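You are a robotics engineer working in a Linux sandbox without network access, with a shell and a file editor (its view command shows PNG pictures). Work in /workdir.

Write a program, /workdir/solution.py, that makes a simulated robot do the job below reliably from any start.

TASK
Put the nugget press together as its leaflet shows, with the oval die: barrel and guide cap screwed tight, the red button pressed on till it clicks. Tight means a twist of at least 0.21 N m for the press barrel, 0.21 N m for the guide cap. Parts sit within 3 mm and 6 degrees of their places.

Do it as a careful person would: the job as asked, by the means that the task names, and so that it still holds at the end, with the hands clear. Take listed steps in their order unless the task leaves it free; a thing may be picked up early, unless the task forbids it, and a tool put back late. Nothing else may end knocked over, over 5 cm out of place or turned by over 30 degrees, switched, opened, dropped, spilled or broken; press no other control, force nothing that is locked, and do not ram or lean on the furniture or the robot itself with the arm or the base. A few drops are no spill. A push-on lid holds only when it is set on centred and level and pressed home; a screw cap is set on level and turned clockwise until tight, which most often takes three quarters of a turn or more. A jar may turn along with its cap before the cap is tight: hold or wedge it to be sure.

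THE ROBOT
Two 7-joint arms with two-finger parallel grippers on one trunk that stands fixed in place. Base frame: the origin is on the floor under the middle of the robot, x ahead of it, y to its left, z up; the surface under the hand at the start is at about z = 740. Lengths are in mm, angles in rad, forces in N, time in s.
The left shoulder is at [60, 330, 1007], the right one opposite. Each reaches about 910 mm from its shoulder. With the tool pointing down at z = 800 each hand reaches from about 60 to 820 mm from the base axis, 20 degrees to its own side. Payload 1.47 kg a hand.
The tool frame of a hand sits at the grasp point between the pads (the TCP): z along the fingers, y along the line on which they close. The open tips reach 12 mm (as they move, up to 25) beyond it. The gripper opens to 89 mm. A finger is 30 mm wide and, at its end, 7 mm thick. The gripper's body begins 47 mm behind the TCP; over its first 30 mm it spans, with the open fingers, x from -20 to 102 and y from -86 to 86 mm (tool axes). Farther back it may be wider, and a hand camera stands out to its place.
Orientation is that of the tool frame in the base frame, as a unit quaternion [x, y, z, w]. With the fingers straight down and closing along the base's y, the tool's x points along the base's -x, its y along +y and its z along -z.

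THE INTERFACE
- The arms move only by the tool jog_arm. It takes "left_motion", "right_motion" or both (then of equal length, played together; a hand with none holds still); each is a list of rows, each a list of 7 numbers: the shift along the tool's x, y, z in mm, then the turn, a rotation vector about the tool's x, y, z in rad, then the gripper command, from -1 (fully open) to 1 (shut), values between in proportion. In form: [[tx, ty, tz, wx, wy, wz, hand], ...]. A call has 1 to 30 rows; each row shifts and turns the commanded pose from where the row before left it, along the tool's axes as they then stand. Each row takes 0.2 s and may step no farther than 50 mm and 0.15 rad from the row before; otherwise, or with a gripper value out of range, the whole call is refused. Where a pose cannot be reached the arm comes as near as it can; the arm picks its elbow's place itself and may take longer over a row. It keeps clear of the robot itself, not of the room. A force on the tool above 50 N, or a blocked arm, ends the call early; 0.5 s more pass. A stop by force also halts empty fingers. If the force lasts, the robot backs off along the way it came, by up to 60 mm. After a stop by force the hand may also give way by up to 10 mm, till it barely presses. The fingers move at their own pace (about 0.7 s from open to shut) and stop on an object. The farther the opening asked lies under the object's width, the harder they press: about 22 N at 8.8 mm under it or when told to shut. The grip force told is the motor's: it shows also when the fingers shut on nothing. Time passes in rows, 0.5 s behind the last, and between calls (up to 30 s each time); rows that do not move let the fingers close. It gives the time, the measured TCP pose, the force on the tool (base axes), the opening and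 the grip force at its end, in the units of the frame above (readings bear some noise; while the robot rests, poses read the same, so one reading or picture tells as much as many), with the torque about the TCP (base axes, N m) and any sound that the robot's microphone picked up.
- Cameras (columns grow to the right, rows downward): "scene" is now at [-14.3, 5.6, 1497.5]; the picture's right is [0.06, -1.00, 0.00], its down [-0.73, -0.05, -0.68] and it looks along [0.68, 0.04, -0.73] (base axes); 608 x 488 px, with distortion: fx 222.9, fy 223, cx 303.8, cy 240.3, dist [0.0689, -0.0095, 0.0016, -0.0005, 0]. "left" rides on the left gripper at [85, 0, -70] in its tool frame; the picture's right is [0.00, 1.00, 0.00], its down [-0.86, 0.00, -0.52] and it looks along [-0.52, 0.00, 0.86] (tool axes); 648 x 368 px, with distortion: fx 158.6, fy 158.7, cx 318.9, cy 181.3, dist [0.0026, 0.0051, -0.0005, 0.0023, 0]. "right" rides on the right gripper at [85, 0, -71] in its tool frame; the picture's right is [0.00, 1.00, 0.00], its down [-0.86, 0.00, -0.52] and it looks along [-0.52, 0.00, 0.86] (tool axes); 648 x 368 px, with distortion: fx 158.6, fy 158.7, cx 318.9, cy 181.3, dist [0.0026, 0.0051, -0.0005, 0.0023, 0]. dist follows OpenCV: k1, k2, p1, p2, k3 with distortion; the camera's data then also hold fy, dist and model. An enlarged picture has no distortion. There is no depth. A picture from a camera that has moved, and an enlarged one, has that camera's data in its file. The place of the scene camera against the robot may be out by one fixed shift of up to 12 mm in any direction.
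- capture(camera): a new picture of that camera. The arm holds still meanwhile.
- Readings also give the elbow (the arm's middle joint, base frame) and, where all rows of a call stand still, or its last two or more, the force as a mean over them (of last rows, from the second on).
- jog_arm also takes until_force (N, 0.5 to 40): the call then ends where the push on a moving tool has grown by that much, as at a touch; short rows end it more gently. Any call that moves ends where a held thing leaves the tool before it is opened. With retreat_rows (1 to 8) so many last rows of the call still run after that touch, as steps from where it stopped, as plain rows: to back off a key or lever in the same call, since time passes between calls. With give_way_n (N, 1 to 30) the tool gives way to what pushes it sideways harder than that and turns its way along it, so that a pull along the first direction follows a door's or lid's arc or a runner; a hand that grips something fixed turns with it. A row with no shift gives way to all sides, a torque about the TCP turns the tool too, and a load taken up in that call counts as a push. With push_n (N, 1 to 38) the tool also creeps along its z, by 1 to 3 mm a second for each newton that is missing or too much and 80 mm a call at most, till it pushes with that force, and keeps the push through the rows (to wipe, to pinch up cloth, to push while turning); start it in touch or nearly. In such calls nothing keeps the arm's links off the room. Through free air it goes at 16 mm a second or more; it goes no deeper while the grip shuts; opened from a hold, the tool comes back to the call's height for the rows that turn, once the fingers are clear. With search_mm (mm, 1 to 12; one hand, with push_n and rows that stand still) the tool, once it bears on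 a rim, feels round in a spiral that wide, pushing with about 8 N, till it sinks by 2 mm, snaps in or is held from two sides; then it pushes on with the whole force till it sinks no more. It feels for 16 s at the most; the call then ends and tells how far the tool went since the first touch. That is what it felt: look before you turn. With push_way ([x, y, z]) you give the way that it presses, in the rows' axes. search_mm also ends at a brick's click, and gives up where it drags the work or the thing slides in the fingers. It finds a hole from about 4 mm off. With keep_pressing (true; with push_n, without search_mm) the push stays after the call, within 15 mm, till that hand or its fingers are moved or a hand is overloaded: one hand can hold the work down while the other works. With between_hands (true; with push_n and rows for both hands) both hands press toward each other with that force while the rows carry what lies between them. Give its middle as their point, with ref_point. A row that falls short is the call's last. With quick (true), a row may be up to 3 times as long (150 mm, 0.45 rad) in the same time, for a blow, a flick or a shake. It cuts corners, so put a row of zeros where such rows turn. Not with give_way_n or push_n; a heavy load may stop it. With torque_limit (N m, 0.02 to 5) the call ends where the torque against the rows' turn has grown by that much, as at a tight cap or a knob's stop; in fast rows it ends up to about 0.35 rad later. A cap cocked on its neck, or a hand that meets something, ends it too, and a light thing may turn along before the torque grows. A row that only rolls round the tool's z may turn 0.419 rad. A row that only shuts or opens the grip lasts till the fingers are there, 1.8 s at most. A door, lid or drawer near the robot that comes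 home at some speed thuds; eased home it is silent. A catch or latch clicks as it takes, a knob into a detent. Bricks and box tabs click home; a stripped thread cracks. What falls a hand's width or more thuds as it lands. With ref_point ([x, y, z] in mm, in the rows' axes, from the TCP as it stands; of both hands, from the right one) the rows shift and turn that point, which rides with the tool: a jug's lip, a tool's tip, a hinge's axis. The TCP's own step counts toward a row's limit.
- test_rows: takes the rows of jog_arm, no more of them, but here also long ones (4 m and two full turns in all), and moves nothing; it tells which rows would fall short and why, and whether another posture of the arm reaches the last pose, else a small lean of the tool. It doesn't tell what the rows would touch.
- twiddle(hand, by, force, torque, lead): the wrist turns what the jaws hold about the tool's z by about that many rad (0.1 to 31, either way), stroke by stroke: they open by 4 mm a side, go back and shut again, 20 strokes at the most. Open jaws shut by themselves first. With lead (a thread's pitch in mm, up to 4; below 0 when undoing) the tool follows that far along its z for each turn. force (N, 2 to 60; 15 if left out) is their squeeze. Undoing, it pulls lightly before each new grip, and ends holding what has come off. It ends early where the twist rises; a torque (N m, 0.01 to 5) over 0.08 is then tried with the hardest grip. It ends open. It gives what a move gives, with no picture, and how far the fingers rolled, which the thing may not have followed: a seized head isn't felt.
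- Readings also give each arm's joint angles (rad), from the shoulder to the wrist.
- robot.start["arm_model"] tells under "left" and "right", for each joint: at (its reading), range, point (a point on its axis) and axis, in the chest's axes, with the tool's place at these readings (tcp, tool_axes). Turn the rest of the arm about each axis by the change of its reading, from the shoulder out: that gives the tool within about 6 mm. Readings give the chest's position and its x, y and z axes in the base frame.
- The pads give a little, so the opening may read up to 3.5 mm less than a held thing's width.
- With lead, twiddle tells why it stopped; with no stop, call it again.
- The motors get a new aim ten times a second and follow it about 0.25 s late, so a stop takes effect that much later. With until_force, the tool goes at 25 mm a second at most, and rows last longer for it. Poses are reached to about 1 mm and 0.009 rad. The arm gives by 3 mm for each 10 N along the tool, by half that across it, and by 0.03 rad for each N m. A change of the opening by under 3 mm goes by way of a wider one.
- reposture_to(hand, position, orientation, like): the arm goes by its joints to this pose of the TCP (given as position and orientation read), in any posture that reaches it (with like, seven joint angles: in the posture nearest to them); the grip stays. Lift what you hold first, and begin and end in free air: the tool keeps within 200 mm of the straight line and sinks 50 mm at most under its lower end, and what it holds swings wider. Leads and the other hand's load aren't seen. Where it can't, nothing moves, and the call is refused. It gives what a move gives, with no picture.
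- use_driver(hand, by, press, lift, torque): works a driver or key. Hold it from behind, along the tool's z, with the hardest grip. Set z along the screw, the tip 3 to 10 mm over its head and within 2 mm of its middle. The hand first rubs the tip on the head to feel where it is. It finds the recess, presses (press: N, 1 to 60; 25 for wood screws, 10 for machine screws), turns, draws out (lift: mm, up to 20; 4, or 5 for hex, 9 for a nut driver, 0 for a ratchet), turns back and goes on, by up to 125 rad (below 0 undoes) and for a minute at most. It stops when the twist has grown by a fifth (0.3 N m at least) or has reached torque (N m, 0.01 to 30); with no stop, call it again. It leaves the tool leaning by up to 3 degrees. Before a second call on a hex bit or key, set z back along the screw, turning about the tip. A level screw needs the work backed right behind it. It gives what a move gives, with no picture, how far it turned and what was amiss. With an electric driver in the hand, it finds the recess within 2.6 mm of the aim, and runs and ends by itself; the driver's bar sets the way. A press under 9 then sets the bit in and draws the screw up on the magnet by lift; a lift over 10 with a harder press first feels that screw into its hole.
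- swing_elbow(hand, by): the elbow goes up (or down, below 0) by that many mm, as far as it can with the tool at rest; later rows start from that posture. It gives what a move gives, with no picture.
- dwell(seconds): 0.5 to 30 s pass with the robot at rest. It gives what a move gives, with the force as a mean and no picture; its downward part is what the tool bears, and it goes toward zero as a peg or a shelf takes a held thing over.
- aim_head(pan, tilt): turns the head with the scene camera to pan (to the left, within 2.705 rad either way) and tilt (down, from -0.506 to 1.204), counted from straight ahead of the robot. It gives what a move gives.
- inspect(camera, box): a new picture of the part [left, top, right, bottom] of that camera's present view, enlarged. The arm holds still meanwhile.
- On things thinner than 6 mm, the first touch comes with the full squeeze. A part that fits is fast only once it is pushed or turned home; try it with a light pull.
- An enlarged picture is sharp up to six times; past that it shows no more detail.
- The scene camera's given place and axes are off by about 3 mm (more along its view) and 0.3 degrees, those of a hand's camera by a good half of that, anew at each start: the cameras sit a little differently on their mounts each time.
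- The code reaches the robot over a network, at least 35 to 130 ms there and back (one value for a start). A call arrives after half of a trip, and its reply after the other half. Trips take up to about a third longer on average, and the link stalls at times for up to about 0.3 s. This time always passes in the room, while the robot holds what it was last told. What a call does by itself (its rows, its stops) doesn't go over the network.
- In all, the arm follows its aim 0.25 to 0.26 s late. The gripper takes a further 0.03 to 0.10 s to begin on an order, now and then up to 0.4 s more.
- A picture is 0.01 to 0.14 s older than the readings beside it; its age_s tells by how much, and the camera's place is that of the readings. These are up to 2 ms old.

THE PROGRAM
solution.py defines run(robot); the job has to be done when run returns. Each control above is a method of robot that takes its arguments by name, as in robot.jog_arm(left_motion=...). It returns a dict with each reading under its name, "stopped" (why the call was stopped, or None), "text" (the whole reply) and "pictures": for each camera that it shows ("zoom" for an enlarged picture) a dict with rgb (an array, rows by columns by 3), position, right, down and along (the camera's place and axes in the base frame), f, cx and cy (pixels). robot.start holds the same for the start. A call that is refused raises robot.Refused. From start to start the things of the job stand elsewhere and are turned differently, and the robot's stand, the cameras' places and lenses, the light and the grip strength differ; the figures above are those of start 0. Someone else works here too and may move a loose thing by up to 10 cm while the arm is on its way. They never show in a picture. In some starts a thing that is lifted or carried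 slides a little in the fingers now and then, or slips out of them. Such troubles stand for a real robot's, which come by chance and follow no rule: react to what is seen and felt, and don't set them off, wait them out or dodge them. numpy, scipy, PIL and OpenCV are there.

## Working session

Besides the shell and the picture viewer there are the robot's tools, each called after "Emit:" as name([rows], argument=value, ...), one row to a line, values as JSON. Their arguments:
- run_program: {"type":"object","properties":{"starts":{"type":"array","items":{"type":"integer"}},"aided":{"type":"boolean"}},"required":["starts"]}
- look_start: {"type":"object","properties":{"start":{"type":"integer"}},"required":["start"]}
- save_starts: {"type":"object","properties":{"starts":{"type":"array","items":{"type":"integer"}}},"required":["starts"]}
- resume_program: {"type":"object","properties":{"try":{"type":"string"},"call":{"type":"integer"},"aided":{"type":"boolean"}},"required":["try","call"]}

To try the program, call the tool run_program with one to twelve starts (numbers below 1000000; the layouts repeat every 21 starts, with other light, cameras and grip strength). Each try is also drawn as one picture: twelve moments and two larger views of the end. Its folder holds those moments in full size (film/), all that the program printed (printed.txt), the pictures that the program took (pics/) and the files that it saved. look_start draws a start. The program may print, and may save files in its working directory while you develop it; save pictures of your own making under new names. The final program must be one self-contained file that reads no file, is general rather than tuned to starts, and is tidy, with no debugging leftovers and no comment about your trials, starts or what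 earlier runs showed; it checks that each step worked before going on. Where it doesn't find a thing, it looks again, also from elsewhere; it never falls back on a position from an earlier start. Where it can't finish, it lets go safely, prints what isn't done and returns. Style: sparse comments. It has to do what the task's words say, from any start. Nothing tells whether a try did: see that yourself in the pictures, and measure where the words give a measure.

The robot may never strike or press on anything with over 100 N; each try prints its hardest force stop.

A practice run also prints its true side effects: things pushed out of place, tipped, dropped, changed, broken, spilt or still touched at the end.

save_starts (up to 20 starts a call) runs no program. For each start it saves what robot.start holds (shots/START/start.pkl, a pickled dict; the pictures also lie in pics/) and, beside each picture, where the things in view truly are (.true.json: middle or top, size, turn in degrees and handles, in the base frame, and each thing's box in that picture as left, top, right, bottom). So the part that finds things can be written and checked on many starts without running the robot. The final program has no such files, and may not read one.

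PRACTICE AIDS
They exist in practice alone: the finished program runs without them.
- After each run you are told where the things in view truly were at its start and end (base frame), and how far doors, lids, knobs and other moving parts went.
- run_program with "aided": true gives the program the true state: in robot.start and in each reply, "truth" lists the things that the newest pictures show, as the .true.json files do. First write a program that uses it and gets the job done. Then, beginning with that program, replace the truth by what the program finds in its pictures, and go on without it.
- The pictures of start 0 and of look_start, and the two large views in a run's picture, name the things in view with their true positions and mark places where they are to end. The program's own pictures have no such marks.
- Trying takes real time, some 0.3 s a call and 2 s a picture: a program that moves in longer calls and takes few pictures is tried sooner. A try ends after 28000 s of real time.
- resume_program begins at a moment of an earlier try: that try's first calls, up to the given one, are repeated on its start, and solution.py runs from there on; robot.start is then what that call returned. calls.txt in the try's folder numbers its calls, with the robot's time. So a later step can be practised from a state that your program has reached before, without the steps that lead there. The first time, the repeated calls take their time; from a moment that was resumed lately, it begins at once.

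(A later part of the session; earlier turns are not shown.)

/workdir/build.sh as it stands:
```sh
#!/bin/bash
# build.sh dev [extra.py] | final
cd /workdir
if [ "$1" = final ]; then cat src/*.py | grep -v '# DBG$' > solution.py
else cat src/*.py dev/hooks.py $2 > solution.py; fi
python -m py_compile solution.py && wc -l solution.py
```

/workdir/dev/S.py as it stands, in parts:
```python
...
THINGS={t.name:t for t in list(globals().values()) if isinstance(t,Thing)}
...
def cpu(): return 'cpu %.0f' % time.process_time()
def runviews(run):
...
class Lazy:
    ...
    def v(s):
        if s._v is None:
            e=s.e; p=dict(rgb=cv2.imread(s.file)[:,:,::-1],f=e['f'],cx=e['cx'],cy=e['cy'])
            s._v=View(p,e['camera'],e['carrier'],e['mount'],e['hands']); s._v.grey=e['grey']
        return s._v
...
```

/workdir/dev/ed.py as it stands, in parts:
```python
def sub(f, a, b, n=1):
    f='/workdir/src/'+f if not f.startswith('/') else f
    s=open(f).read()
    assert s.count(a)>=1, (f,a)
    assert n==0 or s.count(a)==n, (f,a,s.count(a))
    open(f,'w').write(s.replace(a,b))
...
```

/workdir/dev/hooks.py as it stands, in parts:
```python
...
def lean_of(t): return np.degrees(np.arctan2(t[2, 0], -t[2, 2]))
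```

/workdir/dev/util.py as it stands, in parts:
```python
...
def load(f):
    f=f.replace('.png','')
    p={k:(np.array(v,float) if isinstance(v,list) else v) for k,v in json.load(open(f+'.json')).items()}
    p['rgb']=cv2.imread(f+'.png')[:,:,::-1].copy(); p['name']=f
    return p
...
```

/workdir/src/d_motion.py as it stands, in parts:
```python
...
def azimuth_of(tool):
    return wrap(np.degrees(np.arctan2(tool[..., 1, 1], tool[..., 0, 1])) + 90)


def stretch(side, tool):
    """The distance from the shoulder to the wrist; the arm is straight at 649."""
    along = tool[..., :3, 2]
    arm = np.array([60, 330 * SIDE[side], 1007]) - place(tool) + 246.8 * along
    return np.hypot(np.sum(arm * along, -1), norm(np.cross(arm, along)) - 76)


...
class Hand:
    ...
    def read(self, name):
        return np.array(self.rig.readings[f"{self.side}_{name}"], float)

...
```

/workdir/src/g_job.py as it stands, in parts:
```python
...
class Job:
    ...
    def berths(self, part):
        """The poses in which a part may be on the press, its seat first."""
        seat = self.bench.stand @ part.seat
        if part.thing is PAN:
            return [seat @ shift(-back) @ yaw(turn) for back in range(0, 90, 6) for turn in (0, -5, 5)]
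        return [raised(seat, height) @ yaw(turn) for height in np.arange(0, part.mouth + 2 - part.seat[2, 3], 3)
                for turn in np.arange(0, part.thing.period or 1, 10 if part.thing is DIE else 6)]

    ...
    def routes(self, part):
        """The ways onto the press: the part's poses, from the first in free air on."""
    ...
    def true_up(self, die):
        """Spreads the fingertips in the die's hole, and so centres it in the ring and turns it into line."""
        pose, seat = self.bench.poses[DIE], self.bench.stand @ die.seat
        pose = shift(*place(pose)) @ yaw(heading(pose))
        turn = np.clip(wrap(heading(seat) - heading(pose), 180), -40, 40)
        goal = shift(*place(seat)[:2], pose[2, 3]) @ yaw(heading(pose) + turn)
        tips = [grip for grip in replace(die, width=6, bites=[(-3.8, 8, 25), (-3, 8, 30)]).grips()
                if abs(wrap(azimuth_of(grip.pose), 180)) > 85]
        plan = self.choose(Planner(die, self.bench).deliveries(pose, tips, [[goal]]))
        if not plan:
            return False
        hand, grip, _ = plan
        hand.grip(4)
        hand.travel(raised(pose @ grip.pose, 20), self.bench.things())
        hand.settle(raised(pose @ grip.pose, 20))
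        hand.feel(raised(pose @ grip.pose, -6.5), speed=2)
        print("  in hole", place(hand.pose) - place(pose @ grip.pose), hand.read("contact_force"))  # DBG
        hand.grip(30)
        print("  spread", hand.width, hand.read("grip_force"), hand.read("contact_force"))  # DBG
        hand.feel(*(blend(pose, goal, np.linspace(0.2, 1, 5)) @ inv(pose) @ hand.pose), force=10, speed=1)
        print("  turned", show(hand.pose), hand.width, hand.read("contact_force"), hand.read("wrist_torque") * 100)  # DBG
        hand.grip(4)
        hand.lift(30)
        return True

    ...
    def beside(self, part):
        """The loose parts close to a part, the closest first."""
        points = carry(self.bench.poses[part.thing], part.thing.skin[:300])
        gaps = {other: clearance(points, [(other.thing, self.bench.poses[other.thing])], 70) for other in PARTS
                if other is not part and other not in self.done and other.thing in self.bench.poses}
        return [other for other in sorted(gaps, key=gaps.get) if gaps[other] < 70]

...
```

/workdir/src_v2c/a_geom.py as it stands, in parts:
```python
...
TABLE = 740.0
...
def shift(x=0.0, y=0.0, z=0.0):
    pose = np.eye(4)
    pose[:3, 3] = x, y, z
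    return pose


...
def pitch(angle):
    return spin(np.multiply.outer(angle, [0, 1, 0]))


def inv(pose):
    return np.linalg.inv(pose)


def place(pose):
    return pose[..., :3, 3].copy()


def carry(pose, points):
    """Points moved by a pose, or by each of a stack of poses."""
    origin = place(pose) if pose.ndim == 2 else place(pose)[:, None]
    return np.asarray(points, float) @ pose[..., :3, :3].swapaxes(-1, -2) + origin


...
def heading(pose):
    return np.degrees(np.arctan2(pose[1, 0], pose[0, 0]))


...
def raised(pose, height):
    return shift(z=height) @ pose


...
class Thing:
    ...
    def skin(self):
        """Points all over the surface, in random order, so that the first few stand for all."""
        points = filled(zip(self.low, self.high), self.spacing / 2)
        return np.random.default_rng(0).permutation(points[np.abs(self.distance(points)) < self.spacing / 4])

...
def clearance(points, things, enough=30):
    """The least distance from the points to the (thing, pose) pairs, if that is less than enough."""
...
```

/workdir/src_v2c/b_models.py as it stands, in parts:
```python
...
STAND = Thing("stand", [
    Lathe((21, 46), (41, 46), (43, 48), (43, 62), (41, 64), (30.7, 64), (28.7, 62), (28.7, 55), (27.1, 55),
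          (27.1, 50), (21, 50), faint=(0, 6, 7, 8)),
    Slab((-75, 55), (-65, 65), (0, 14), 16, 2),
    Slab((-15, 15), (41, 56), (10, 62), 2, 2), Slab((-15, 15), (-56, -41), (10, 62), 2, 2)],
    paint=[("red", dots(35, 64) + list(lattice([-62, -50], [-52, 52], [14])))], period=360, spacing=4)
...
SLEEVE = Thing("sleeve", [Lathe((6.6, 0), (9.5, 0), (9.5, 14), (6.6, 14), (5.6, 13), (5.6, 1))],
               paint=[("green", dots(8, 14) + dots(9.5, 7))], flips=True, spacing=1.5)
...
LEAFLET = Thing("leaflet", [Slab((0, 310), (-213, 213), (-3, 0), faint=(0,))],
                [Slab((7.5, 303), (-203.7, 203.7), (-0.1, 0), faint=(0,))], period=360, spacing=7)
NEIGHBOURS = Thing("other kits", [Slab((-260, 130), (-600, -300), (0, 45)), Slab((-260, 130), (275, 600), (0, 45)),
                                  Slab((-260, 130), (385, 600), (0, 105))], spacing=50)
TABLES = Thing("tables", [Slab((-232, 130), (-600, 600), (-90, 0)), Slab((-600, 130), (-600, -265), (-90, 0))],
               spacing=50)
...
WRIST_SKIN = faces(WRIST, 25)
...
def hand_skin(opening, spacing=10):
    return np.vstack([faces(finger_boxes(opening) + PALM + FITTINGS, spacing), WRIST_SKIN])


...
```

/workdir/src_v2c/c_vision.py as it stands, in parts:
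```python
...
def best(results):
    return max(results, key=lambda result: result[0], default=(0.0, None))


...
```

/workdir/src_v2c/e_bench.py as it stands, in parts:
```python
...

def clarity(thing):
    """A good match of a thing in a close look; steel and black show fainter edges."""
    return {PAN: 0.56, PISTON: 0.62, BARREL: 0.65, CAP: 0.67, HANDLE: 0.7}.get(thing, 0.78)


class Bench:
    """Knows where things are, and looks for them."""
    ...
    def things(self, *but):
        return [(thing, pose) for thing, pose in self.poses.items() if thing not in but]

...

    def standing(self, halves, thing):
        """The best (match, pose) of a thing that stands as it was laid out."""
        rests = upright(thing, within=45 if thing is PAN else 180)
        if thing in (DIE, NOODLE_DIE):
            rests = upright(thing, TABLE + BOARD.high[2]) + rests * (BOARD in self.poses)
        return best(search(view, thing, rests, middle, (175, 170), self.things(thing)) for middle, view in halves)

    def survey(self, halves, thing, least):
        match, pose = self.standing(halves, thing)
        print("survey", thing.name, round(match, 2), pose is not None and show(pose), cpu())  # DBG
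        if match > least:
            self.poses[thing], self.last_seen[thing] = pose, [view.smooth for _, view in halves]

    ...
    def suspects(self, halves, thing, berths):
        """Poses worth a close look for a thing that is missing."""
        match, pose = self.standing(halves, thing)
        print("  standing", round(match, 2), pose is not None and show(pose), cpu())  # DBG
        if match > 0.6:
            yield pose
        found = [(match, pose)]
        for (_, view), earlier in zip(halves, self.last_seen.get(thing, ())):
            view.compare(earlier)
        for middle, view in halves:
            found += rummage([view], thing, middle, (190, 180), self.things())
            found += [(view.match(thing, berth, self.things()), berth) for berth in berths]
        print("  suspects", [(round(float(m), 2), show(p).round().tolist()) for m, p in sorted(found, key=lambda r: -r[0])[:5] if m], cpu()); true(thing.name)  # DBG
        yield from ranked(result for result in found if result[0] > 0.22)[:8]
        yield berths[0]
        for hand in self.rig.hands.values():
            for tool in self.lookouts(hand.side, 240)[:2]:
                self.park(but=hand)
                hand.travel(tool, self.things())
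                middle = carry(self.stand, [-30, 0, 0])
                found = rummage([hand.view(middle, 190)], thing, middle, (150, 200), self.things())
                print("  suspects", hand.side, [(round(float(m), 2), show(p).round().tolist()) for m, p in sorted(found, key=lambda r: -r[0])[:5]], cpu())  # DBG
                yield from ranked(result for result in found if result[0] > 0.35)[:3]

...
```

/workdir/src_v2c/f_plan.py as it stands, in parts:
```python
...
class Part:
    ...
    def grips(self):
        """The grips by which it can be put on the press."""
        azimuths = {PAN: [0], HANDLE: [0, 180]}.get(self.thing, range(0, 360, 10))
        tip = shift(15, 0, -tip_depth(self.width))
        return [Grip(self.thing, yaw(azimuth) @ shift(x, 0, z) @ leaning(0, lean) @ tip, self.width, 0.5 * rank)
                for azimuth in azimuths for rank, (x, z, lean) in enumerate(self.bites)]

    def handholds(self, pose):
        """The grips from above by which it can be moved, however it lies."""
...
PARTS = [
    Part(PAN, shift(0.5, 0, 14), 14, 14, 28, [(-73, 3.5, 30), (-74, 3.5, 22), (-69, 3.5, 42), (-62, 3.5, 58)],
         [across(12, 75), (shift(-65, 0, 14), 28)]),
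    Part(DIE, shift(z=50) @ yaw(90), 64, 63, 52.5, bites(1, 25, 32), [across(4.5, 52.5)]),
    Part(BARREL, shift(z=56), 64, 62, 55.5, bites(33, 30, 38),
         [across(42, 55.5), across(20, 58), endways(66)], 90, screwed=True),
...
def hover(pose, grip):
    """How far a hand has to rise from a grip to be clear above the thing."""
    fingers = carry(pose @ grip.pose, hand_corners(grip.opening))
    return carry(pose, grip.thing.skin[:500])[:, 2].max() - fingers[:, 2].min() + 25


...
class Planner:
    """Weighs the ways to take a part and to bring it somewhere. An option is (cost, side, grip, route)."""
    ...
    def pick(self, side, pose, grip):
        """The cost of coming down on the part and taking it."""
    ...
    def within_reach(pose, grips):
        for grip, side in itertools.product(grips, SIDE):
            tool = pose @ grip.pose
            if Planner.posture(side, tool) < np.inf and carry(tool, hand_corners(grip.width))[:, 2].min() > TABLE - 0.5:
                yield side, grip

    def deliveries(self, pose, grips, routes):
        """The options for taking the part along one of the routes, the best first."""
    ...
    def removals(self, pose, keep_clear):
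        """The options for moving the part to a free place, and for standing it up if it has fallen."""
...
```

```bash
cd /workdir && cat > dev/tmover.py <<'EOF'
exec(open('/workdir/dev/S.py').read())
import os,pickle,builtins
def print(*a,**k):
    if not str(a[0]).startswith('  '): builtins.print(*a,**k,flush=True)
def layouts():
    out={}
    for run in sorted(os.listdir('/workdir/runs'),reverse=True):
        f=f'/workdir/runs/{run}/log.pkl'
        if not os.path.exists(f) or run[:3]<'017': continue
        st=int(run.split('start')[1])%21
        if st in out: continue
        log=pickle.load(open(f,'rb'))
        if log[0].get('state') or not isinstance(log[0],dict): continue
        es=[e for e in log if 36<e['n']<56 and len(e['poses'])>=11]
        if es:
            p={THINGS[n]:q for n,q in es[0]['poses'].items()}
            if LEAFLET not in p or run[:3]<'021': p[LEAFLET]=p[STAND]@shift(90,0,1)@pitch(-60)
            if len(p)==12: out[st]=p
    return out
class FB:
    def __init__(s,poses): s.poses=poses
    stand=Bench.stand; things=Bench.things
if __name__=='__main__':
    L=layouts(); print(sorted(L))
    rng=np.random.default_rng(int(sys.argv[1])); tally=Counter()
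    for st in sorted(L)[int(sys.argv[1])%2::2]:
        for k,part in enumerate(PARTS):
            for rep in range(int(sys.argv[2])):
                poses=dict(L[st]); stand=poses[STAND]
                for q in PARTS[:k]: poses[q.thing]=stand@q.seat
                for _ in range(200):
                    a,r=rng.uniform(0,2*np.pi),rng.uniform(45,100)
                    p=shift(r*np.cos(a),r*np.sin(a))@L[st][part.thing]; p[2,3]=TABLE
                    pts=carry(p,part.thing.skin[:300]); rel=carry(inv(stand),pts)
                    if clearance(pts,[(t,q) for t,q in poses.items() if t is not part.thing]+[(NEIGHBOURS,stand)])>8 and rel[:,0].min()>-228 and rel[:,1].min()>-290 and not (rel[:,0].max()>85 and abs(rel[:,1]).min()<215): break
                else: continue
                poses[part.thing]=p
                job=Job.__new__(Job); job.bench=FB(poses); job.done=PARTS[:k]
                pl=Planner(part,job.bench)
                d=pl.deliveries(p,part.grips(),job.routes(part))
                if d: tally['direct']+=1; continue
                if pl.removals(p,[]): tally['aside']+=1; continue
                near=job.beside(part)
                ok=False
                for o in near:
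                    q=dict(poses); del q[o.thing]; pl=Planner(part,FB(q))
                    if pl.deliveries(p,part.grips(),job.routes(part)) or pl.removals(p,[]): ok=True; break
                tally['neighbour' if ok else 'none']+=1
                if not ok: print(st,part.thing.name,'at',place(p).round(),'rel',place(inv(stand)@p).round(),'heading',round(heading(p)),'moved',round(r))
        print('layout',st,dict(tally),cpu())
EOF
(OMP_NUM_THREADS=1 timeout 560 python dev/tmover.py 0 3 > /tmp/m0.txt 2>&1 &) ; OMP_NUM_THREADS=1 timeout 560 python dev/tmover.py 1 3 > /tmp/m1.txt 2>&1; sleep 20; cat /tmp/m0.txt /tmp/m1.txt
```

```text
[0, 1, 2, 3, 4, 5, 6, 7, 8, 9, 10, 11, 12, 13, 14, 15, 16, 17, 18, 19]
layout 0 {'direct': 24} cpu 12
layout 2 {'direct': 46, 'aside': 2} cpu 31
layout 4 {'direct': 66, 'aside': 5} cpu 48
layout 6 {'direct': 89, 'aside': 6} cpu 63
layout 8 {'direct': 112, 'aside': 7} cpu 77
layout 10 {'direct': 136, 'aside': 7} cpu 89
layout 12 {'direct': 160, 'aside': 7} cpu 102
layout 14 {'direct': 181, 'aside': 8} cpu 119
layout 16 {'direct': 202, 'aside': 11} cpu 142
layout 18 {'direct': 226, 'aside': 11} cpu 153
[0, 1, 2, 3, 4, 5, 6, 7, 8, 9, 10, 11, 12, 13, 14, 15, 16, 17, 18, 19]
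layout 1 {'direct': 24} cpu 12
layout 3 {'direct': 48} cpu 23
layout 5 {'direct': 70, 'aside': 2} cpu 39
layout 7 {'direct': 91, 'aside': 5} cpu 59
layout 9 {'direct': 114, 'aside': 6} cpu 73
11 sleeve at [793.  94. 740.] rel [70. 63.  0.] heading 0 moved 63
layout 11 {'direct': 134, 'aside': 9, 'none': 1} cpu 91
13 sleeve at [ 871. -220.  740.] rel [ 145. -248.   -0.] heading 0 moved 50
layout 13 {'direct': 156, 'aside': 9, 'none': 2} cpu 101
layout 15 {'direct': 180, 'aside': 9, 'none': 2} cpu 112
layout 17 {'direct': 201, 'aside': 12, 'none': 2} cpu 130
layout 19 {'direct': 225, 'aside': 12, 'none': 2} cpu 143
```

```bash
cd /workdir && cat > /tmp/t.py <<'EOF'
import sys; sys.argv=['x']; __name__='x'
exec(open('/workdir/dev/tmover.py').read())
L=layouts(); poses=dict(L[13]); stand=poses[STAND]; k=5; part=PARTS[k]
print('leaflet',P(inv(stand)@poses[LEAFLET]))
for q in PARTS[:k]: poses[q.thing]=stand@q.seat
p=shift(873,-214,740); poses[SLEEVE]=p
pl=Planner(part,FB(poses))
rows=[]
for side,grip in pl.within_reach(p,part.grips()+part.handholds(p)):
    top=hover(p,grip); tools=[raised(p@grip.pose,h) for h in (0,top/2,top,top+40,top+80)]
    cl=[round(min(clearance(carry(raised(t,4),hand_skin(grip.opening)),[th],15) for th in pl.things),1) for t in tools]
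    rows.append((min(cl),side,round(azimuth_of(tools[0])),round(lean_of(tools[0])),round(float(stretch(side,tools[0]))),cl,round(clearance(carry(tools[0],WRIST_SKIN),[(TABLES,stand)])),round(pl.pick(side,p,grip),1)))
for r in sorted(rows,key=lambda r:-r[0])[:25]: print(r)
EOF
python /tmp/t.py
```

```text
leaflet [ 87.71 -11.19   1.     1.68  60.  ]
(np.float64(-1.0), 'right', 0, 50, 591, [np.float64(-0.4), np.float64(-1.0), np.float64(-0.9), np.float64(-0.4), np.float64(12.1)], 30, inf)
(np.float64(-1.2), 'right', 30, 42, 611, [np.float64(-1.2), np.float64(-1.1), np.float64(-0.8), np.float64(0.1), 15], 30, inf)
(np.float64(-1.2), 'right', 40, 42, 622, [np.float64(0.8), np.float64(-0.8), np.float64(-1.2), np.float64(4.3), 15], 30, inf)
(np.float64(-1.2), 'right', 0, 40, 607, [np.float64(-0.7), np.float64(-1.2), np.float64(-1.2), np.float64(-1.2), np.float64(8.0)], 30, inf)
(np.float64(-1.2), 'right', 40, 60, 600, [np.float64(-1.0), np.float64(-0.3), np.float64(-1.2), np.float64(8.6), 15], 26, inf)
(np.float64(-1.3), 'right', 20, 60, 585, [np.float64(-1.3), np.float64(-1.0), np.float64(-0.8), np.float64(2.4), 15], 26, inf)
(np.float64(-1.4), 'right', 0, 42, 602, [np.float64(-1.4), np.float64(-0.9), np.float64(-1.3), np.float64(-1.3), np.float64(9.0)], 30, inf)
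(np.float64(-1.4), 'right', 10, 35, 618, [np.float64(-1.3), np.float64(-1.2), np.float64(-1.2), np.float64(-1.4), np.float64(8.8)], 30, inf)
(np.float64(-1.4), 'right', 10, 42, 601, [np.float64(-1.4), np.float64(-1.3), np.float64(-1.3), np.float64(-1.3), np.float64(12.3)], 30, inf)
(np.float64(-1.4), 'right', 20, 42, 604, [np.float64(-1.3), np.float64(-0.9), np.float64(-1.4), np.float64(-1.2), 15], 30, inf)
(np.float64(-1.4), 'right', 40, 35, 638, [np.float64(-1.4), np.float64(-1.4), np.float64(-1.4), np.float64(1.2), 15], 30, inf)
(np.float64(-1.4), 'right', -30, 42, 632, [np.float64(-1.1), np.float64(-1.3), np.float64(-1.4), np.float64(-1.1), np.float64(2.0)], 30, inf)
(np.float64(-1.4), 'right', -20, 35, 633, [np.float64(-1.3), np.float64(-1.4), np.float64(-1.4), np.float64(-1.1), np.float64(0.7)], 30, inf)
(np.float64(-1.4), 'right', -20, 42, 617, [np.float64(-1.3), np.float64(-1.4), np.float64(-1.3), np.float64(-1.3), np.float64(1.8)], 30, inf)
(np.float64(-1.4), 'right', -10, 35, 624, [np.float64(-1.4), np.float64(-1.4), np.float64(-1.2), np.float64(-1.4), np.float64(1.6)], 30, inf)
(np.float64(-1.4), 'right', -10, 42, 608, [np.float64(-1.2), np.float64(-1.4), np.float64(-1.4), np.float64(-1.1), np.float64(5.1)], 30, inf)
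(np.float64(-1.4), 'right', 0, 30, 633, [np.float64(-1.4), np.float64(-0.7), np.float64(-1.3), np.float64(-1.0), np.float64(4.0)], 30, inf)
(np.float64(-1.4), 'right', 20, 30, 635, [np.float64(-1.0), np.float64(-1.3), np.float64(-1.4), np.float64(-0.9), np.float64(11.2)], 30, inf)
(np.float64(-1.4), 'right', 20, 40, 608, [np.float64(-1.4), np.float64(-1.3), np.float64(-1.2), np.float64(-1.1), 15], 30, inf)
(np.float64(-1.4), 'right', 40, 40, 626, [np.float64(-0.8), np.float64(-1.4), np.float64(-1.2), np.float64(3.4), 15], 30, inf)
(np.float64(-1.4), 'right', 40, 50, 610, [np.float64(1.1), np.float64(-1.4), np.float64(-1.2), np.float64(7.0), 15], 30, inf)
(np.float64(-1.4), 'right', -40, 60, 635, [np.float64(-1.4), np.float64(-1.1), np.float64(-1.4), np.float64(-1.4), np.float64(0.9)], 26, inf)
(np.float64(-1.4), 'right', -20, 40, 622, [np.float64(-1.4), np.float64(-1.3), np.float64(-1.3), np.float64(-1.4), np.float64(0.9)], 30, inf)
(np.float64(-1.4), 'right', -20, 50, 605, [np.float64(-1.4), np.float64(-1.0), np.float64(-1.4), np.float64(-1.2), np.float64(4.9)], 30, inf)
(np.float64(-1.4), 'right', -20, 60, 595, [np.float64(-1.4), np.float64(-0.9), np.float64(-1.3), np.float64(-1.1), np.float64(8.2)], 26, inf)
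```

```bash
cd /workdir && cat > /tmp/e2.py <<'EOF'
import sys; sys.path.insert(0, 'dev')
from ed import *
sub('e_bench.py', '''def clarity(thing):''', '''LAID_OUT, STRAYED = (175, 170), (275, 210)  # how far from the middle of a half of the table things may be


def clarity(thing):''')
sub('e_bench.py', '''    def standing(self, halves, thing):''', '''    def standing(self, halves, thing, span):''')
sub('e_bench.py', '''middle, (175, 170), self.things(thing))''', '''middle, span, self.things(thing))''')
sub('e_bench.py', '''        match, pose = self.standing(halves, thing)
        print("survey"''', '''        match, pose = self.standing(halves, thing, LAID_OUT)
        print("survey"''')
sub('e_bench.py', '''        match, pose = self.standing(halves, thing)
        print("  standing"''', '''        match, pose = best(self.standing(halves, thing, span) for span in (LAID_OUT, STRAYED))
        print("  standing"''')
sub('e_bench.py', '''middle, (190, 180), self.things())''', '''middle, STRAYED, self.things())''')
sub('g_job.py', '''        hand.grip(30)
''', '''        hand.grip(36)
''')
EOF
python /tmp/e2.py; cat dev/tfind.py; cat dev/restore.py; cat > /tmp/x_stop.py <<'EOF'

del PARTS[2:]
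EOF
python dev/mk.py resume 031_start17 171 1 /tmp/x_stop.py; sed -n 168,173p runs/031_start17/calls.txt
```

```text
# offline: suspects after a slip.  usage: run:call:THING ...
import sys; sys.path.insert(0,'/workdir/dev')
from S import *
for arg in sys.argv[1:]:
    run,n,name=arg.split(':'); n=int(n); thing=globals()[name]
    Ls=runviews(run); sc=[l for l in Ls if l.camera=='scene']
    before=[l for l in sc if l.n<n][-2:]; after=[l for l in sc if l.n>n][:2]
    b=Bench(None); b.poses={t:p for t,p in after[-1].things if t not in (thing,LEAFLET)}
    mids=[l.e['point'] for l in after]
    halves=list(zip(mids,[l.v for l in after])); b.last_seen[thing]=list(zip(mids,[l.v for l in before]))
    t=time.time(); b.find_leaflet(b.last_seen[thing])
    part=[p for p in PARTS if p.thing is thing][0]
    j=Job.__new__(Job); j.bench=b
    g=b.suspects(halves,thing,j.berths(part)); next(g); next(g)
    print('true',[(x['centre'],x['yaw'],x['tilt']) for l in after for x in l.e['truth'] or [] if thing.name.split()[-1] in x['name'].split()[-1]],'t',round(time.time()-t))
import base64, zlib
STATE = pickle.loads(zlib.decompress(base64.b85decode(STATE)))
CALLS[0] = STATE['call']
def _rinit(self, robot):
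    self.robot, self.readings = robot, robot.start
    if 'left_position' not in self.readings: self.readings = robot.dwell(seconds=0.5); CALLS[0] += 1
    self.hands = {side: Hand(self, side) for side in SIDE}
    for h in self.hands.values(): h.opening = round(h.width)
    self.lenses, self.mounts, self.greys = STATE['lenses'], STATE['mounts'], STATE['greys']
Rig.__init__ = _rinit
def _prepare(self):
    T = {t.name: t for t in list(globals().values()) if isinstance(t, Thing)}
    b = self.bench
    b.poses = {T[n]: p for n, p in STATE['poses'].items()}
    halves = []
    for point, e, png in STATE['seen']:
        v = View(dict(e, rgb=cv2.imdecode(np.frombuffer(png, np.uint8), 1)[:, :, ::-1]), 'scene', e['carrier'], STATE['mounts']['scene']); v.grey = STATE['greys']['scene']
        halves.append((point, v))
    b.last_seen = {t: [v.smooth for _, v in halves] for t in T.values()}
    for part in PARTS[:STATE['nd']]:
        b.poses[part.thing] = b.stand @ part.seat; self.fast.add(part)
Job.prepare = _prepare
1912 solution.py
168 279.2 s test_rows
169 281.2 s jog_arm
170 282.4 s dwell
171 282.5 s inspect
172 287.7 s test_rows
173 293.5 s jog_arm
```

```bash
cd /workdir && sed -i "s/^Rig.__init__ = _rinit/    self.clicked = False\nRig.__init__ = _rinit/" dev/restore.py && python dev/mk.py resume 031_start17 171 1 /tmp/x_stop.py && cat > dev/tfind.py <<'EOF'
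# offline: suspects after a slip.  usage: run:call:THING ...
import sys; sys.path.insert(0,'/workdir/dev')
from S import *
for arg in sys.argv[1:]:
    run,n,name=arg.split(':'); n=int(n); thing=globals()[name]
    Ls=runviews(run); sc=[l for l in Ls if l.camera=='scene']
    before=[l for l in sc if l.n<n][-2:]; after=[l for l in sc if l.n>n][:2]
    b=Bench(None); b.poses={t:p for t,p in after[-1].things if t is not thing}
    mids=[l.e['point'] for l in after]
    halves=list(zip(mids,[l.v for l in after])); b.last_seen[thing]=[l.v.smooth for l in before]
    t=time.time()
    part=[p for p in PARTS if p.thing is thing][0]
    j=Job.__new__(Job); j.bench=b
    print('==',arg)
    g=b.suspects(halves,thing,j.berths(part)); next(g); next(g)
    print('true',[(x['centre'],x['yaw'],x['tilt']) for l in after[:1] for x in l.e['truth'] or [] if thing.name.split()[-1] in x['name'].split()[-1]],'t',round(time.time()-t))
EOF
grep -n "^TROUBLE" runs/03[01]_*/log.txt runs/029*/log.txt -A1 | grep -E "TROUBLE|Trying" | cut -c1-110
```

```text
1913 solution.py
runs/030_start101/log.txt:60:TROUBLE [169] [('left', array([697.4,  51.6, 846.1, -17.8, 155.2]), 0.2)]
runs/030_start101/log.txt-61-Trying again: the oval die slipped from the fingers.
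runs/030_start105/log.txt:99:TROUBLE [318] [('right', array([583.8, -89.6, 811.6,  39.9, 145.3]), 80.0)]
runs/030_start105/log.txt-100-Trying again: the guide cap is not where it was.
runs/030_start28/log.txt:27:TROUBLE [57] [('left', array([578.5,  73.7, 852.8, -39.7, 150. ]), 77.8)]
runs/030_start28/log.txt-28-Trying again: the barrel is not where it was.
runs/031_start12/log.txt:115:TROUBLE [347] [('right', array([652. , -52.3, 916.1,  59.9, 144.6]), 0.0)]
runs/031_start12/log.txt-116-Trying again: the guide cap slipped from the fingers.
runs/031_start12/log.txt:134:TROUBLE [400] [('right', array([ 671.3, -107.2,  978.5,   59.4,  134.7]), 80.1)]
runs/031_start12/log.txt-135-Trying again: the guide cap is nowhere to be seen.
runs/031_start12/log.txt:148:TROUBLE [434] [('right', array([ 672. , -107.3,  981.2,   60.1,  135.2]), 80.1)]
runs/031_start12/log.txt-149-Trying again: the guide cap is nowhere to be seen.
runs/031_start12/log.txt:162:TROUBLE [468] [('right', array([ 672. , -108.1,  981.8,   60. ,  134.8]), 80.1)]
runs/031_start12/log.txt-163-Trying again: the guide cap is nowhere to be seen.
runs/031_start13/log.txt:96:TROUBLE [279] [('left', array([722.3,  31.8, 989.2, -20.5, 149.9]), 16.5)]
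runs/031_start13/log.txt-97-Trying again: the piston has shifted in the fingers.
runs/031_start13/log.txt:163:TROUBLE [510] [('right', array([ 810.1, -242.4,  806.7,   40.4,  145.1]), 40.5)]
runs/031_start13/log.txt-164-Trying again: the sleeve is not where it was.
runs/031_start13/log.txt:175:TROUBLE [548] [('right', array([673.8, -56. , 982.3,  60.1, 135. ]), 79.8)]
runs/031_start13/log.txt-176-Trying again: the sleeve is nowhere to be seen.
runs/031_start13/log.txt:187:TROUBLE [585] [('right', array([673.8, -56.2, 980. ,  60.1, 135. ]), 79.8)]
runs/031_start13/log.txt-188-Trying again: the sleeve is nowhere to be seen.
runs/031_start13/log.txt:199:TROUBLE [622] [('right', array([671.4, -56.4, 981.3,  59.7, 135. ]), 79.8)]
runs/031_start13/log.txt-200-Trying again: the sleeve is nowhere to be seen.
runs/031_start16/log.txt:28:TROUBLE [57] [('right', array([537.6, -62.6, 850.3,  40.1, 150.2]), 77.9)]
runs/031_start16/log.txt-29-Trying again: the barrel is not where it was.
runs/031_start16/log.txt:132:TROUBLE [416] [('right', array([721.7, -69.3, 881.9, -20.5, 144.8]), 62.3)]
runs/031_start16/log.txt-133-Trying again: test abort.
runs/031_start16/log.txt:166:TROUBLE [541] [('left', array([659.9, -80.7, 915.5, -40.2, 144.3]), 0.0)]
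runs/031_start16/log.txt-167-Trying again: the sleeve slipped from the fingers.
runs/031_start17/log.txt:90:TROUBLE [255] [('left', array([723.4,  29.7, 857.7, -59.9, 150.2]), 55.9)]
runs/031_start17/log.txt-91-Trying again: test abort.
runs/031_start17/log.txt:161:TROUBLE [523] [('left', array([521.4, 134.9, 807.5, -20. , 145. ]), 40.6)]
runs/031_start17/log.txt-162-Trying again: the sleeve is not where it was.
runs/031_start5/log.txt:62:TROUBLE [164] [('left', array([713. , 189.1, 877.8,  15.2, 150.1]), 0.0)]
runs/031_start5/log.txt-63-Trying again: the barrel slipped from the fingers (test).
runs/031_start5/log.txt:174:TROUBLE [536] [('left', array([681.5,  93.4, 936.5, -65.8, 144.6]), 0.0)]
runs/031_start5/log.txt-175-Trying again: the handle slipped from the fingers (test).
runs/031_start5/log.txt:192:TROUBLE [572] [('left', array([622.1,  20.8, 788.3,   0.2, 179.6]), 0.1)]
runs/031_start5/log.txt-193-Trying again: the handle slipped from the fingers.
runs/031_start7/log.txt:61:TROUBLE [167] [('left', array([721.4,  84.6, 846.2, -18. , 154.8]), 0.0)]
runs/031_start7/log.txt-62-Trying again: the oval die slipped from the fingers (test).
runs/031_start7/log.txt:136:TROUBLE [426] [('left', array([580. ,  46.2, 782.5,   3.4, 145.6]), 0.1)]
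runs/031_start7/log.txt-137-Trying again: the guide cap slipped from the fingers (test).
runs/031_start7/log.txt:205:TROUBLE [610] [('right', array([718.4,  78.4, 965. ,  29.8, 144.8]), 0.0)]
runs/031_start7/log.txt-206-Trying again: the sleeve slipped from the fingers (test).
runs/029_start18/log.txt:27:TROUBLE [58] [('left', array([647.7, -87. , 814.3,  -8.1, 150.4]), 49.8)]
runs/029_start18/log.txt-28-Trying again: the catch pan is not where it was.
runs/029_start19/log.txt:120:TROUBLE [325] [('left', array([719. , -70.9, 992.4, -29.5, 153. ]), 9.4)]
runs/029_start19/log.txt-121-Trying again: the piston does not go on.
runs/029_start24/log.txt:31:TROUBLE [75] [('left', array([650.5, 140.7, 790.7, -30. , 135.8]), 34.3)]
runs/029_start24/log.txt-32-Trying again: the guide cap slipped from the fingers.
runs/029_start24/log.txt:50:TROUBLE [123] [('right', array([550. , -63.7, 814.4,   2.2, 149.8]), 0.0)]
runs/029_start24/log.txt-51-Trying again: the catch pan slipped from the fingers.
```

Emit:
resume_program(try="031_start17", call=171, aided=true)

```text
start 17: the program ran to its end; ended at 388 s after 50 calls; force stops 0; side effects: none; picture: runs/032_start17/film.png
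truly, at the start (base frame, mm): catch pan middle [697.0, -133.0, 751.0], turned -91.0 degrees; oval die middle [598.0, 137.0, 758.0], turned -70.0 degrees; press piston middle [719.0, 168.0, 801.0], turned 80.0 degrees; portion sleeve middle [528.0, 134.0, 747.0], turned 57.0 degrees; press handle middle [656.0, -227.0, 747.0], turned 179.0 degrees; press barrel middle [572.0, 18.0, 773.0], turned -156.0 degrees; guide cap middle [551.0, -104.0, 753.0], turned -86.0 degrees; handle button middle [564.0, -208.0, 748.0], turned 133.0 degrees; party box cover middle [628.0, -372.0, 757.0], turned 0.0 degrees; noodle die middle [598.0, 223.0, 758.0], turned -90.0 degrees; die board middle [598.0, 180.0, 747.0], turned -90.0 degrees; gold divider middle [568.0, -507.0, 768.0], turned -90.0 degrees; gold divider middle [568.0, -537.0, 768.0], turned -90.0 degrees; divider holder middle [568.0, -522.0, 749.0], turned -90.0 degrees; nugget press stand middle [713.0, 30.0, 772.0], turned -90.0 degrees; enamel pot cover middle [598.0, 440.0, 761.0], turned -90.0 degrees
truly, at the end (base frame, mm): catch pan middle [711.0, 31.0, 765.0], turned -90.0 degrees; oval die middle [722.0, 30.0, 793.0], turned -90.0 degrees; press piston middle [719.0, 168.0, 801.0], turned 80.0 degrees; portion sleeve middle [528.0, 134.0, 747.0], turned 57.0 degrees; press handle middle [656.0, -227.0, 747.0], turned 179.0 degrees; press barrel middle [694.0, 250.0, 773.0], turned -166.0 degrees; guide cap middle [551.0, -104.0, 753.0], turned -86.0 degrees; handle button middle [564.0, -208.0, 748.0], turned 133.0 degrees; gold divider middle [568.0, -537.0, 768.0], turned -90.0 degrees; gold divider middle [568.0, -507.0, 768.0], turned -90.0 degrees; charcoal cartridge middle [588.0, 630.0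, 761.0], turned -90.0 degrees; divider holder middle [568.0, -522.0, 749.0], turned -90.0 degrees; oil filter pot middle [723.0, 525.0, 790.0], turned -90.0 degrees; enamel pot cover middle [598.0, 440.0, 761.0], turned -90.0 degrees; filter bowl middle [723.0, 697.0, 772.0], turned -90.0 degrees; roll rack middle [730.0, -660.0, 749.0], turned 0.0 degrees
The press is put together.
```

```bash
cd /workdir && cut -c1-200 runs/032_start17/log.txt; echo; sed -n 174,215p runs/031_start5/log.txt | cut -c1-220; echo; sed -n 85,112p runs/031_start13/log.txt | cut -c1-220
```

```text
oval die [171] cpu 1 mem 106 282.5
  standing 0.67 [760.4  31.6 754.5 -65.    0. ] cpu 12 mem 205
  examine oval die 0.81 [722.8  30.9 790.1 114.2   0.7] [187] cpu 22 mem 239
      true oval die [723.0, 31.0, 793.0] -66.0 0 [790.0, 796.0]
  options 4 [4.1, 4.4, 4.5] cpu 22 mem 239
  plan oval die right 6 az/lean [(24, 26), (0, 25)] [723.1  30.2 790.1  90.    0. ] cpu 22 mem 239
  in hole [ 0.4 -0.  -6.4] [-0.7 -0.7  0.9]
  spread 37.2 0.1 [ 1.1 -0.5  0.4]
  turned [722.   30.7 819.7   0.  155. ] 37.2 [-0.4 -0.4 -0.6] [ 5. -1.  0.]
  examine oval die 0.73 [722.3  30.3 790.4  89.5   2.1] [210] cpu 22 mem 239
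      true oval die [722.0, 30.0, 793.0] -90.0 0 [790.0, 796.0]
  examine catch pan 0.53 [724.1  30.2 753.   -0.2   0.5] [218] cpu 23 mem 239
      true catch pan [711.0, 31.0, 765.0] -90.0 0 [754.0, 777.0]
The press is put together.

TROUBLE [536] [('left', array([681.5,  93.4, 936.5, -65.8, 144.6]), 0.0)]
Trying again: the handle slipped from the fingers (test).
handle [536] cpu 55 mem 342 914.5
  standing 0.19 [668.7  50.  740.  -25.4   0. ] cpu 57 mem 342
  suspects [(0.56, [662.0, 71.0, 760.0, 133.0, 49.0]), (0.45, [662.0, 63.0, 762.0, 122.0, 52.0]), (0.43, [654.0, 77.0, 764.0, 139.0, 49.0]), (0.29, [652.0, 73.0, 764.0, 148.0, 51.0]), (0.28, [677.0, 68.0, 753.0, 116.0, 4
      true press handle [668.0, 69.0, 761.0] -55.0 0 [754.0, 768.0]
  examine handle 0.73 [668.4  68.6 754.3 124.7   1.3] [553] cpu 117 mem 342
      true press handle [668.0, 69.0, 761.0] -55.0 0 [754.0, 768.0]
  options 0 [] cpu 117 mem 342
  removals 94 1 [10.2, 10.5] cpu 118 mem 342
  plan handle left 22 az/lean [(-55, 0), (0, 0)] [ 582.9   20.1  740.  -180.     0. ] cpu 119 mem 342
  track handle 0.75 [668.6  68.6 754.3 124.7   1.3]
      true press handle [668.0, 69.0, 761.0] -55.0 0 [754.0, 768.0]
  track handle 0.74 [668.2  68.4 754.3 124.8   1.3]
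      true press handle [668.0, 69.0, 761.0] -55.0 0 [754.0, 768.0]
  at grip [ 0.5  0.2 -0. ] [-0.3  0.5 -0.5]
  width 22.0 27.3 [ 0.3  0.  -0.9]
   #572 STOP stopped in row 17 (left hand): the held thing left the tool; the commanded pose is now the measured one
TROUBLE [572] [('left', array([622.1,  20.8, 788.3,   0.2, 179.6]), 0.1)]
Trying again: the handle slipped from the fingers.
handle [572] cpu 119 mem 342 1028.5
  standing 0.6 [593.3  25.3 740.   -8.8   0. ] cpu 120 mem 342
  suspects [(0.76, [590.0, 26.0, 743.0, 172.0, 7.0]), (0.69, [588.0, 26.0, 745.0, 172.0, 7.0]), (0.6, [593.0, 25.0, 740.0, -9.0, 0.0]), (0.36, [574.0, 25.0, 793.0, -152.0, 100.0]), (0.31, [582.0, 26.0, 752.0, 172.0, 7.0]
      true press handle [595.0, 27.0, 747.0] -8.0 0 [740.0, 754.0]
  examine handle 0.65 [594.4  27.4 740.7 171.8   3.4] [590] cpu 132 mem 342
      true press handle [595.0, 27.0, 747.0] -8.0 0 [740.0, 754.0]
  options 5 [2.0, 2.2, 2.5] cpu 132 mem 342
   no way [591] left [ 540.  600. 1000.    0.  170.] [-0.4, 1.14, 1.38, 1.65, 1.91, -0.79, -3.0] hort: row 17, 18 (row 17: joint 6, 7 at its end (1 is at the shoulder); short by 18.0 mm and 0.017 rad; anot
   no way [592] left [ 540.  600. 1000.    0.  170.] [-0.4, 1.14, 1.38, 1.65, 1.91, -0.79, -3.0] hort: row 17, 18 (row 17: joint 6, 7 at its end (1 is at the shoulder); short by 18.0 mm and 0.017 rad; anot
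   no way [593] left [ 540.  600. 1000.    0.  170.] [-0.4, 1.14, 1.38, 1.65, 1.91, -0.79, -3.0] hort: row 17, 18 (row 17: joint 6, 7 at its end (1 is at the shoulder); short by 11.0 mm and 0.0 rad; anothe
   no way [594] left [ 540.  600. 1000.    0.  170.] [-0.4, 1.14, 1.38, 1.65, 1.91, -0.79, -3.0] hort: row 6, 7, 8, 9, 10, 11, 12, 13, 14, 17, 18 (row 6: joint 7 at its end (1 is at the shoulder); short by
   no way [595] left [ 540.  600. 1000.    0.  170.] [-0.4, 1.14, 1.38, 1.65, 1.91, -0.79, -3.0] hort: row 5, 6, 7, 8, 9, 10, 21, 22 (row 5: joint 7 at its end (1 is at the shoulder); short by 3.0 mm and 0
   no way [596] left [ 540.  600. 1000.    0.  170.] [-0.4, 1.14, 1.38, 1.65, 1.91, -0.79, -3.0] hort: row 6, 7, 8, 9, 10, 11, 12, 13, 14, 17, 18 (row 6: joint 7 at its end (1 is at the shoulder); short by
   no way [597] left [ 540.  600. 1000.    0.  170.] [-0.4, 1.14, 1.38, 1.65, 1.91, -0.79, -3.0] hort: row 6, 7, 8, 9, 10, 11, 12, 13, 14, 17, 18 (row 6: joint 7 at its end (1 is at the shoulder); short by
   no way [598] left [ 540.  600. 1000.    0.  170.] [-0.4, 1.14, 1.38, 1.65, 1.91, -0.79, -3.0] hort: row 17, 18 (row 17: joint 6, 7 at its end (1 is at the shoulder); short by 18.0 mm and 0.017 rad; anot
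   no way [599] left [ 540.  600. 1000.    0.  170.] [-0.4, 1.14, 1.38, 1.65, 1.91, -0.79, -3.0] hort: row 17, 18 (row 17: joint 6, 7 at its end (1 is at the shoulder); short by 18.0 mm and 0.017 rad; anot
   no way [600] left [ 540.  600. 1000.    0.  170.] [-0.4, 1.14, 1.38, 1.65, 1.91, -0.79, -3.0] hort: row 17, 18 (row 17: joint 6, 7 at its end (1 is at the shoulder); short by 11.0 mm and 0.0 rad; anothe
   no way [601] left [ 540.  600. 1000.    0.  170.] [-0.4, 1.14, 1.38, 1.65, 1.91, -0.79, -3.0] hort: row 17, 18 (row 17: joint 6, 7 at its end (1 is at the shoulder); short by 11.0 mm and 0.0 rad; anothe
   no way [602] left [ 540.  600. 1000.    0.  170.] [-0.4, 1.14, 1.38, 1.65, 1.91, -0.79, -3.0] hort: row 6, 7, 8, 9, 10, 11, 21, 22 (row 6: joint 7 at its end (1 is at the shoulder); short by 35.0 mm and
   no way [603] left [ 540.  600. 1000.    0.  170.] [-0.4, 1.14, 1.38, 1.65, 1.91, -0.79, -3.0] hort: row 6, 7, 8, 9, 10, 11, 21, 22 (row 6: joint 7 at its end (1 is at the shoulder); short by 35.0 mm and
   no way [605] left [ 540.  600. 1000.    0.  170.] [-0.35, 1.22, 1.85, 1.45, 1.82, -1.3, -3.0] hort: row 17 (row 17: joint 6, 7 at its end (1 is at the shoulder); short by 25.0 mm and 0.052 rad; another 
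   no way [606] left [ 540.  600. 1000.    0.  170.] [-0.35, 1.22, 1.85, 1.45, 1.82, -1.3, -3.0] hort: row 17 (row 17: joint 6, 7 at its end (1 is at the shoulder); short by 25.0 mm and 0.052 rad; another 

  options 546 [0.0, 0.0, 0.1] cpu 35 mem 346
  plan piston left 9.5 az/lean [(-20, 30), (-20, 30)] [723.   30.2 796.   -0.1   0. ] cpu 35 mem 346
  track piston 0.81 [726.9 241.3 740.   -0.    0. ]
      true press piston [727.0, 242.0, 801.0] -118.0 0 [740.0, 862.0]
  track piston 0.63 [726.8 241.5 740.   -0.    0. ]
      true press piston [727.0, 242.0, 801.0] -118.0 0 [740.0, 862.0]
  at grip [-0.2 -0.1 -0.2] [ 0.2  0.7 -0.6]
  width 9.4 21.0 [ 0.1  0.3 -0.1]
  held 0.19 [723.7  33.9 880.2  -0.1   1.5] was [724.4  33.4 880.1  -0.    1.2]
      true press piston [723.0, 54.0, 924.0] -133.0 26 [854.0, 994.0]
  slid? 0.29 [738.8  27.7 871.   -0.3   2.7]
TROUBLE [279] [('left', array([722.3,  31.8, 989.2, -20.5, 149.9]), 16.5)]
Trying again: the piston has shifted in the fingers.
piston [279] cpu 37 mem 346 476.2
  lowered [725.8 157.6 765.1  19.2   1.9] [1.4 0.2 0.8]
  lowered [725.7 158.6 765.1  19.1   1.6] [-0.1  0.4  0.7]
  lowered [725.4 159.5 765.4  19.3   1.5] [-0.6 -0.2  2.1]
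  set down [725.4 159.5 765.4  19.3   1.5] [-0.6 -0.2  2.1]
  examine piston 0.55 [683.7 157.7 740.9   1.    0.2] [297] cpu 51 mem 346
      true press piston [684.0, 158.0, 801.0] -106.0 0 [740.0, 862.0]
survey guide cap 0.0 False cpu 52 mem 346
  options 796 [0.0, 0.0, 0.0] cpu 52 mem 346
  plan piston left 9.5 az/lean [(-9, 30), (-10, 30)] [723.   30.2 796.   -0.1   0. ] cpu 53 mem 346
  track piston 0.77 [683.6 157.7 740.9   0.3   0.2]
      true press piston [684.0, 158.0, 801.0] -106.0 0 [740.0, 862.0]
  track piston 0.73 [683.5 157.8 740.9   0.    0.2]
      true press piston [684.0, 158.0, 801.0] -106.0 0 [740.0, 862.0]
  at grip [ 0.  -0.4  0.1] [-0.4  0.3 -0.8]
```

```bash
cd /workdir && (OMP_NUM_THREADS=1 python dev/tfind.py 031_start13:510:SLEEVE 030_start101:169:DIE 031_start16:541:SLEEVE 031_start5:164:BARREL 031_start5:536:HANDLE 031_start12:347:CAP > /tmp/f0.txt 2>&1 &); OMP_NUM_THREADS=1 python dev/tfind.py 031_start7:167:DIE 031_start7:426:CAP 031_start7:610:SLEEVE 029_start24:123:PAN 030_start105:318:CAP 030_start28:57:BARREL 031_start13:279:PISTON > /tmp/f1.txt 2>&1; sleep 30; cut -c1-330 /tmp/f0.txt /tmp/f1.txt
```

```text
== 031_start13:510:SLEEVE
  standing 0.7 [ 877.11 -218.56  740.     -0.      0.  ] cpu 1
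  suspects [(0.7, [877.0, -219.0, 740.0, -0.0, 0.0]), (0.66, [876.0, -218.0, 741.0, 0.0, 0.0]), (0.6, [872.0, -217.0, 744.0, 0.0, 1.0]), (0.59, [872.0, -218.0, 744.0, -0.0, 1.0]), (0.44, [860.0, -214.0, 744.0, 3.0, 35.0])] cpu 4
true [([873.0, -214.0, 747.0], -113.0, 0)] t 4
== 030_start101:169:DIE
  standing 0.45 [640.01  96.13 754.5  -73.08   0.  ] cpu 13
  suspects [(0.78, [640.0, 95.0, 757.0, 89.0, 14.0]), (0.72, [638.0, 95.0, 759.0, 96.0, 8.0]), (0.56, [648.0, 96.0, 748.0, 85.0, 19.0]), (0.47, [643.0, 95.0, 755.0, 90.0, 19.0]), (0.45, [640.0, 96.0, 754.0, -73.0, 0.0])] cpu 56
true [([645.0, 95.0, 755.0], -82.0, 9)] t 52
== 031_start16:541:SLEEVE
  standing 0.72 [582.71 -59.49 740.     0.     0.  ] cpu 57
  suspects [(0.75, [579.0, -59.0, 744.0, 10.0, 3.0]), (0.72, [583.0, -59.0, 740.0, 0.0, 0.0]), (0.71, [579.0, -59.0, 744.0, 2.0, 3.0]), (0.7, [582.0, -59.0, 740.0, -0.0, 5.0]), (0.64, [579.0, -59.0, 743.0, 0.0, 6.0])] cpu 62
true [([585.0, -59.0, 747.0], 25.0, 0)] t 6
== 031_start5:164:BARREL
  standing 0.66 [704.43 231.1  740.    -0.01   0.  ] cpu 66
  suspects [(0.66, [704.0, 231.0, 740.0, -0.0, 0.0]), (0.53, [707.0, 233.0, 741.0, 2.0, 5.0]), (0.42, [704.0, 231.0, 737.0, 2.0, 3.0]), (0.4, [696.0, 229.0, 747.0, 3.0, 2.0]), (0.28, [756.0, 246.0, 772.0, -61.0, 86.0])] cpu 95
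true [([706.0, 230.0, 773.0], 25.0, 0)] t 33
== 031_start5:536:HANDLE
  standing 0.31 [462.44 261.44 740.   -89.9    0.  ] cpu 99
  suspects [(0.48, [660.0, 70.0, 760.0, 135.0, 12.0]), (0.4, [674.0, 68.0, 748.0, 121.0, 9.0]), (0.39, [665.0, 64.0, 757.0, 132.0, 52.0]), (0.37, [653.0, 75.0, 767.0, 148.0, 50.0]), (0.36, [651.0, 85.0, 762.0, 112.0, 50.0])] cpu 124
true [([668.0, 69.0, 761.0], -55.0, 0)] t 29
== 031_start12:347:CAP
  standing 0.25 [699.91 303.03 740.    -0.02   0.  ] cpu 126
  suspects [(0.25, [700.0, 303.0, 740.0, -0.0, 0.0]), (0.2, [723.0, -20.0, 853.0, -0.0, 0.0]), (0.19, [723.0, -20.0, 853.0, -0.0, 0.0]), (0.14, [723.0, -20.0, 856.0, -0.0, 0.0]), (0.12, [723.0, -20.0, 856.0, -0.0, 0.0])] cpu 128
true [([498.0, -16.0, 13.0], -174.0, 180)] t 4
== 031_start7:167:DIE
  standing 0.39 [655.3  142.37 754.5   19.87   0.  ] cpu 11
  suspects [(0.64, [655.0, 140.0, 755.0, 25.0, 24.0]), (0.57, [656.0, 140.0, 756.0, 25.0, 29.0]), (0.39, [655.0, 142.0, 755.0, 20.0, 0.0]), (0.39, [665.0, 142.0, 744.0, 28.0, 25.0]), (0.36, [601.0, 234.0, 764.0, 112.0, 48.0])] cpu 57
true [([659.0, 140.0, 754.0], -152.0, 153)] t 56
== 031_start7:426:CAP
  standing 0.71 [554.65   4.72 740.    -0.03   0.  ] cpu 59
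  suspects [(0.71, [555.0, 5.0, 740.0, -0.0, 0.0]), (0.54, [556.0, 5.0, 737.0, 4.0, 0.0]), (0.35, [548.0, 5.0, 760.0, -177.0, 180.0]), (0.27, [544.0, 5.0, 765.0, 2.0, 61.0]), (0.25, [541.0, 5.0, 766.0, 62.0, 172.0])] cpu 74
true [([558.0, 5.0, 753.0], -70.0, 0)] t 18
== 031_start7:610:SLEEVE
  standing 0.73 [549.63 112.26 740.    -0.     0.  ] cpu 76
  suspects [(0.73, [549.0, 112.0, 739.0, 0.0, 3.0]), (0.73, [550.0, 112.0, 740.0, -0.0, 0.0]), (0.71, [546.0, 112.0, 744.0, 0.0, 3.0]), (0.7, [548.0, 112.0, 741.0, -1.0, 3.0]), (0.67, [551.0, 113.0, 737.0, -3.0, 3.0])] cpu 81
true [([553.0, 111.0, 747.0], 47.0, 180)] t 7
== 029_start24:123:PAN
  standing 0.58 [674.89 -98.35 740.     0.13   0.  ] cpu 89
  suspects [(0.62, [675.0, -99.0, 739.0, 0.0, 3.0]), (0.6, [676.0, -99.0, 739.0, 1.0, 3.0]), (0.58, [675.0, -98.0, 740.0, 0.0, 0.0]), (0.55, [677.0, -99.0, 738.0, 1.0, 2.0]), (0.48, [671.0, -97.0, 743.0, 2.0, 4.0])] cpu 112
true [([662.0, -97.0, 751.0], -89.0, 0)] t 31
== 030_start105:318:CAP
  standing 0.72 [566.71 -33.77 740.    -0.04   0.  ] cpu 115
  suspects [(0.72, [567.0, -34.0, 740.0, -0.0, 0.0]), (0.55, [565.0, -34.0, 743.0, 4.0, 2.0]), (0.38, [568.0, -34.0, 739.0, 3.0, 2.0]), (0.26, [546.0, -34.0, 769.0, -177.0, 155.0]), (0.22, [543.0, -33.0, 769.0, -172.0, 135.0])] cpu 132
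true [([567.0, -33.0, 753.0], 86.0, 0)] t 20
== 030_start28:57:BARREL
  standing 0.71 [552.65 121.52 740.     0.02   0.  ] cpu 136
  suspects [(0.71, [553.0, 122.0, 740.0, 0.0, 0.0]), (0.69, [553.0, 121.0, 741.0, -7.0, 1.0]), (0.69, [552.0, 121.0, 741.0, -6.0, 0.0]), (0.64, [555.0, 122.0, 737.0, -6.0, 0.0]), (0.3, [540.0, 113.0, 754.0, 3.0, 30.0])] cpu 164
true [([555.0, 122.0, 773.0], -94.0, 0)] t 32
== 031_start13:279:PISTON
  standing 0.77 [681.25 159.57 740.    -0.03   0.  ] cpu 166
  suspects [(0.77, [681.0, 160.0, 740.0, -0.0, 0.0]), (0.59, [679.0, 159.0, 743.0, 3.0, 0.0]), (0.56, [678.0, 159.0, 744.0, 3.0, 0.0]), (0.56, [685.0, 161.0, 737.0, 11.0, 1.0]), (0.39, [645.0, 151.0, 786.0, -116.0, 109.0])] cpu 177
true [([684.0, 158.0, 801.0], -106.0, 0)] t 13
```

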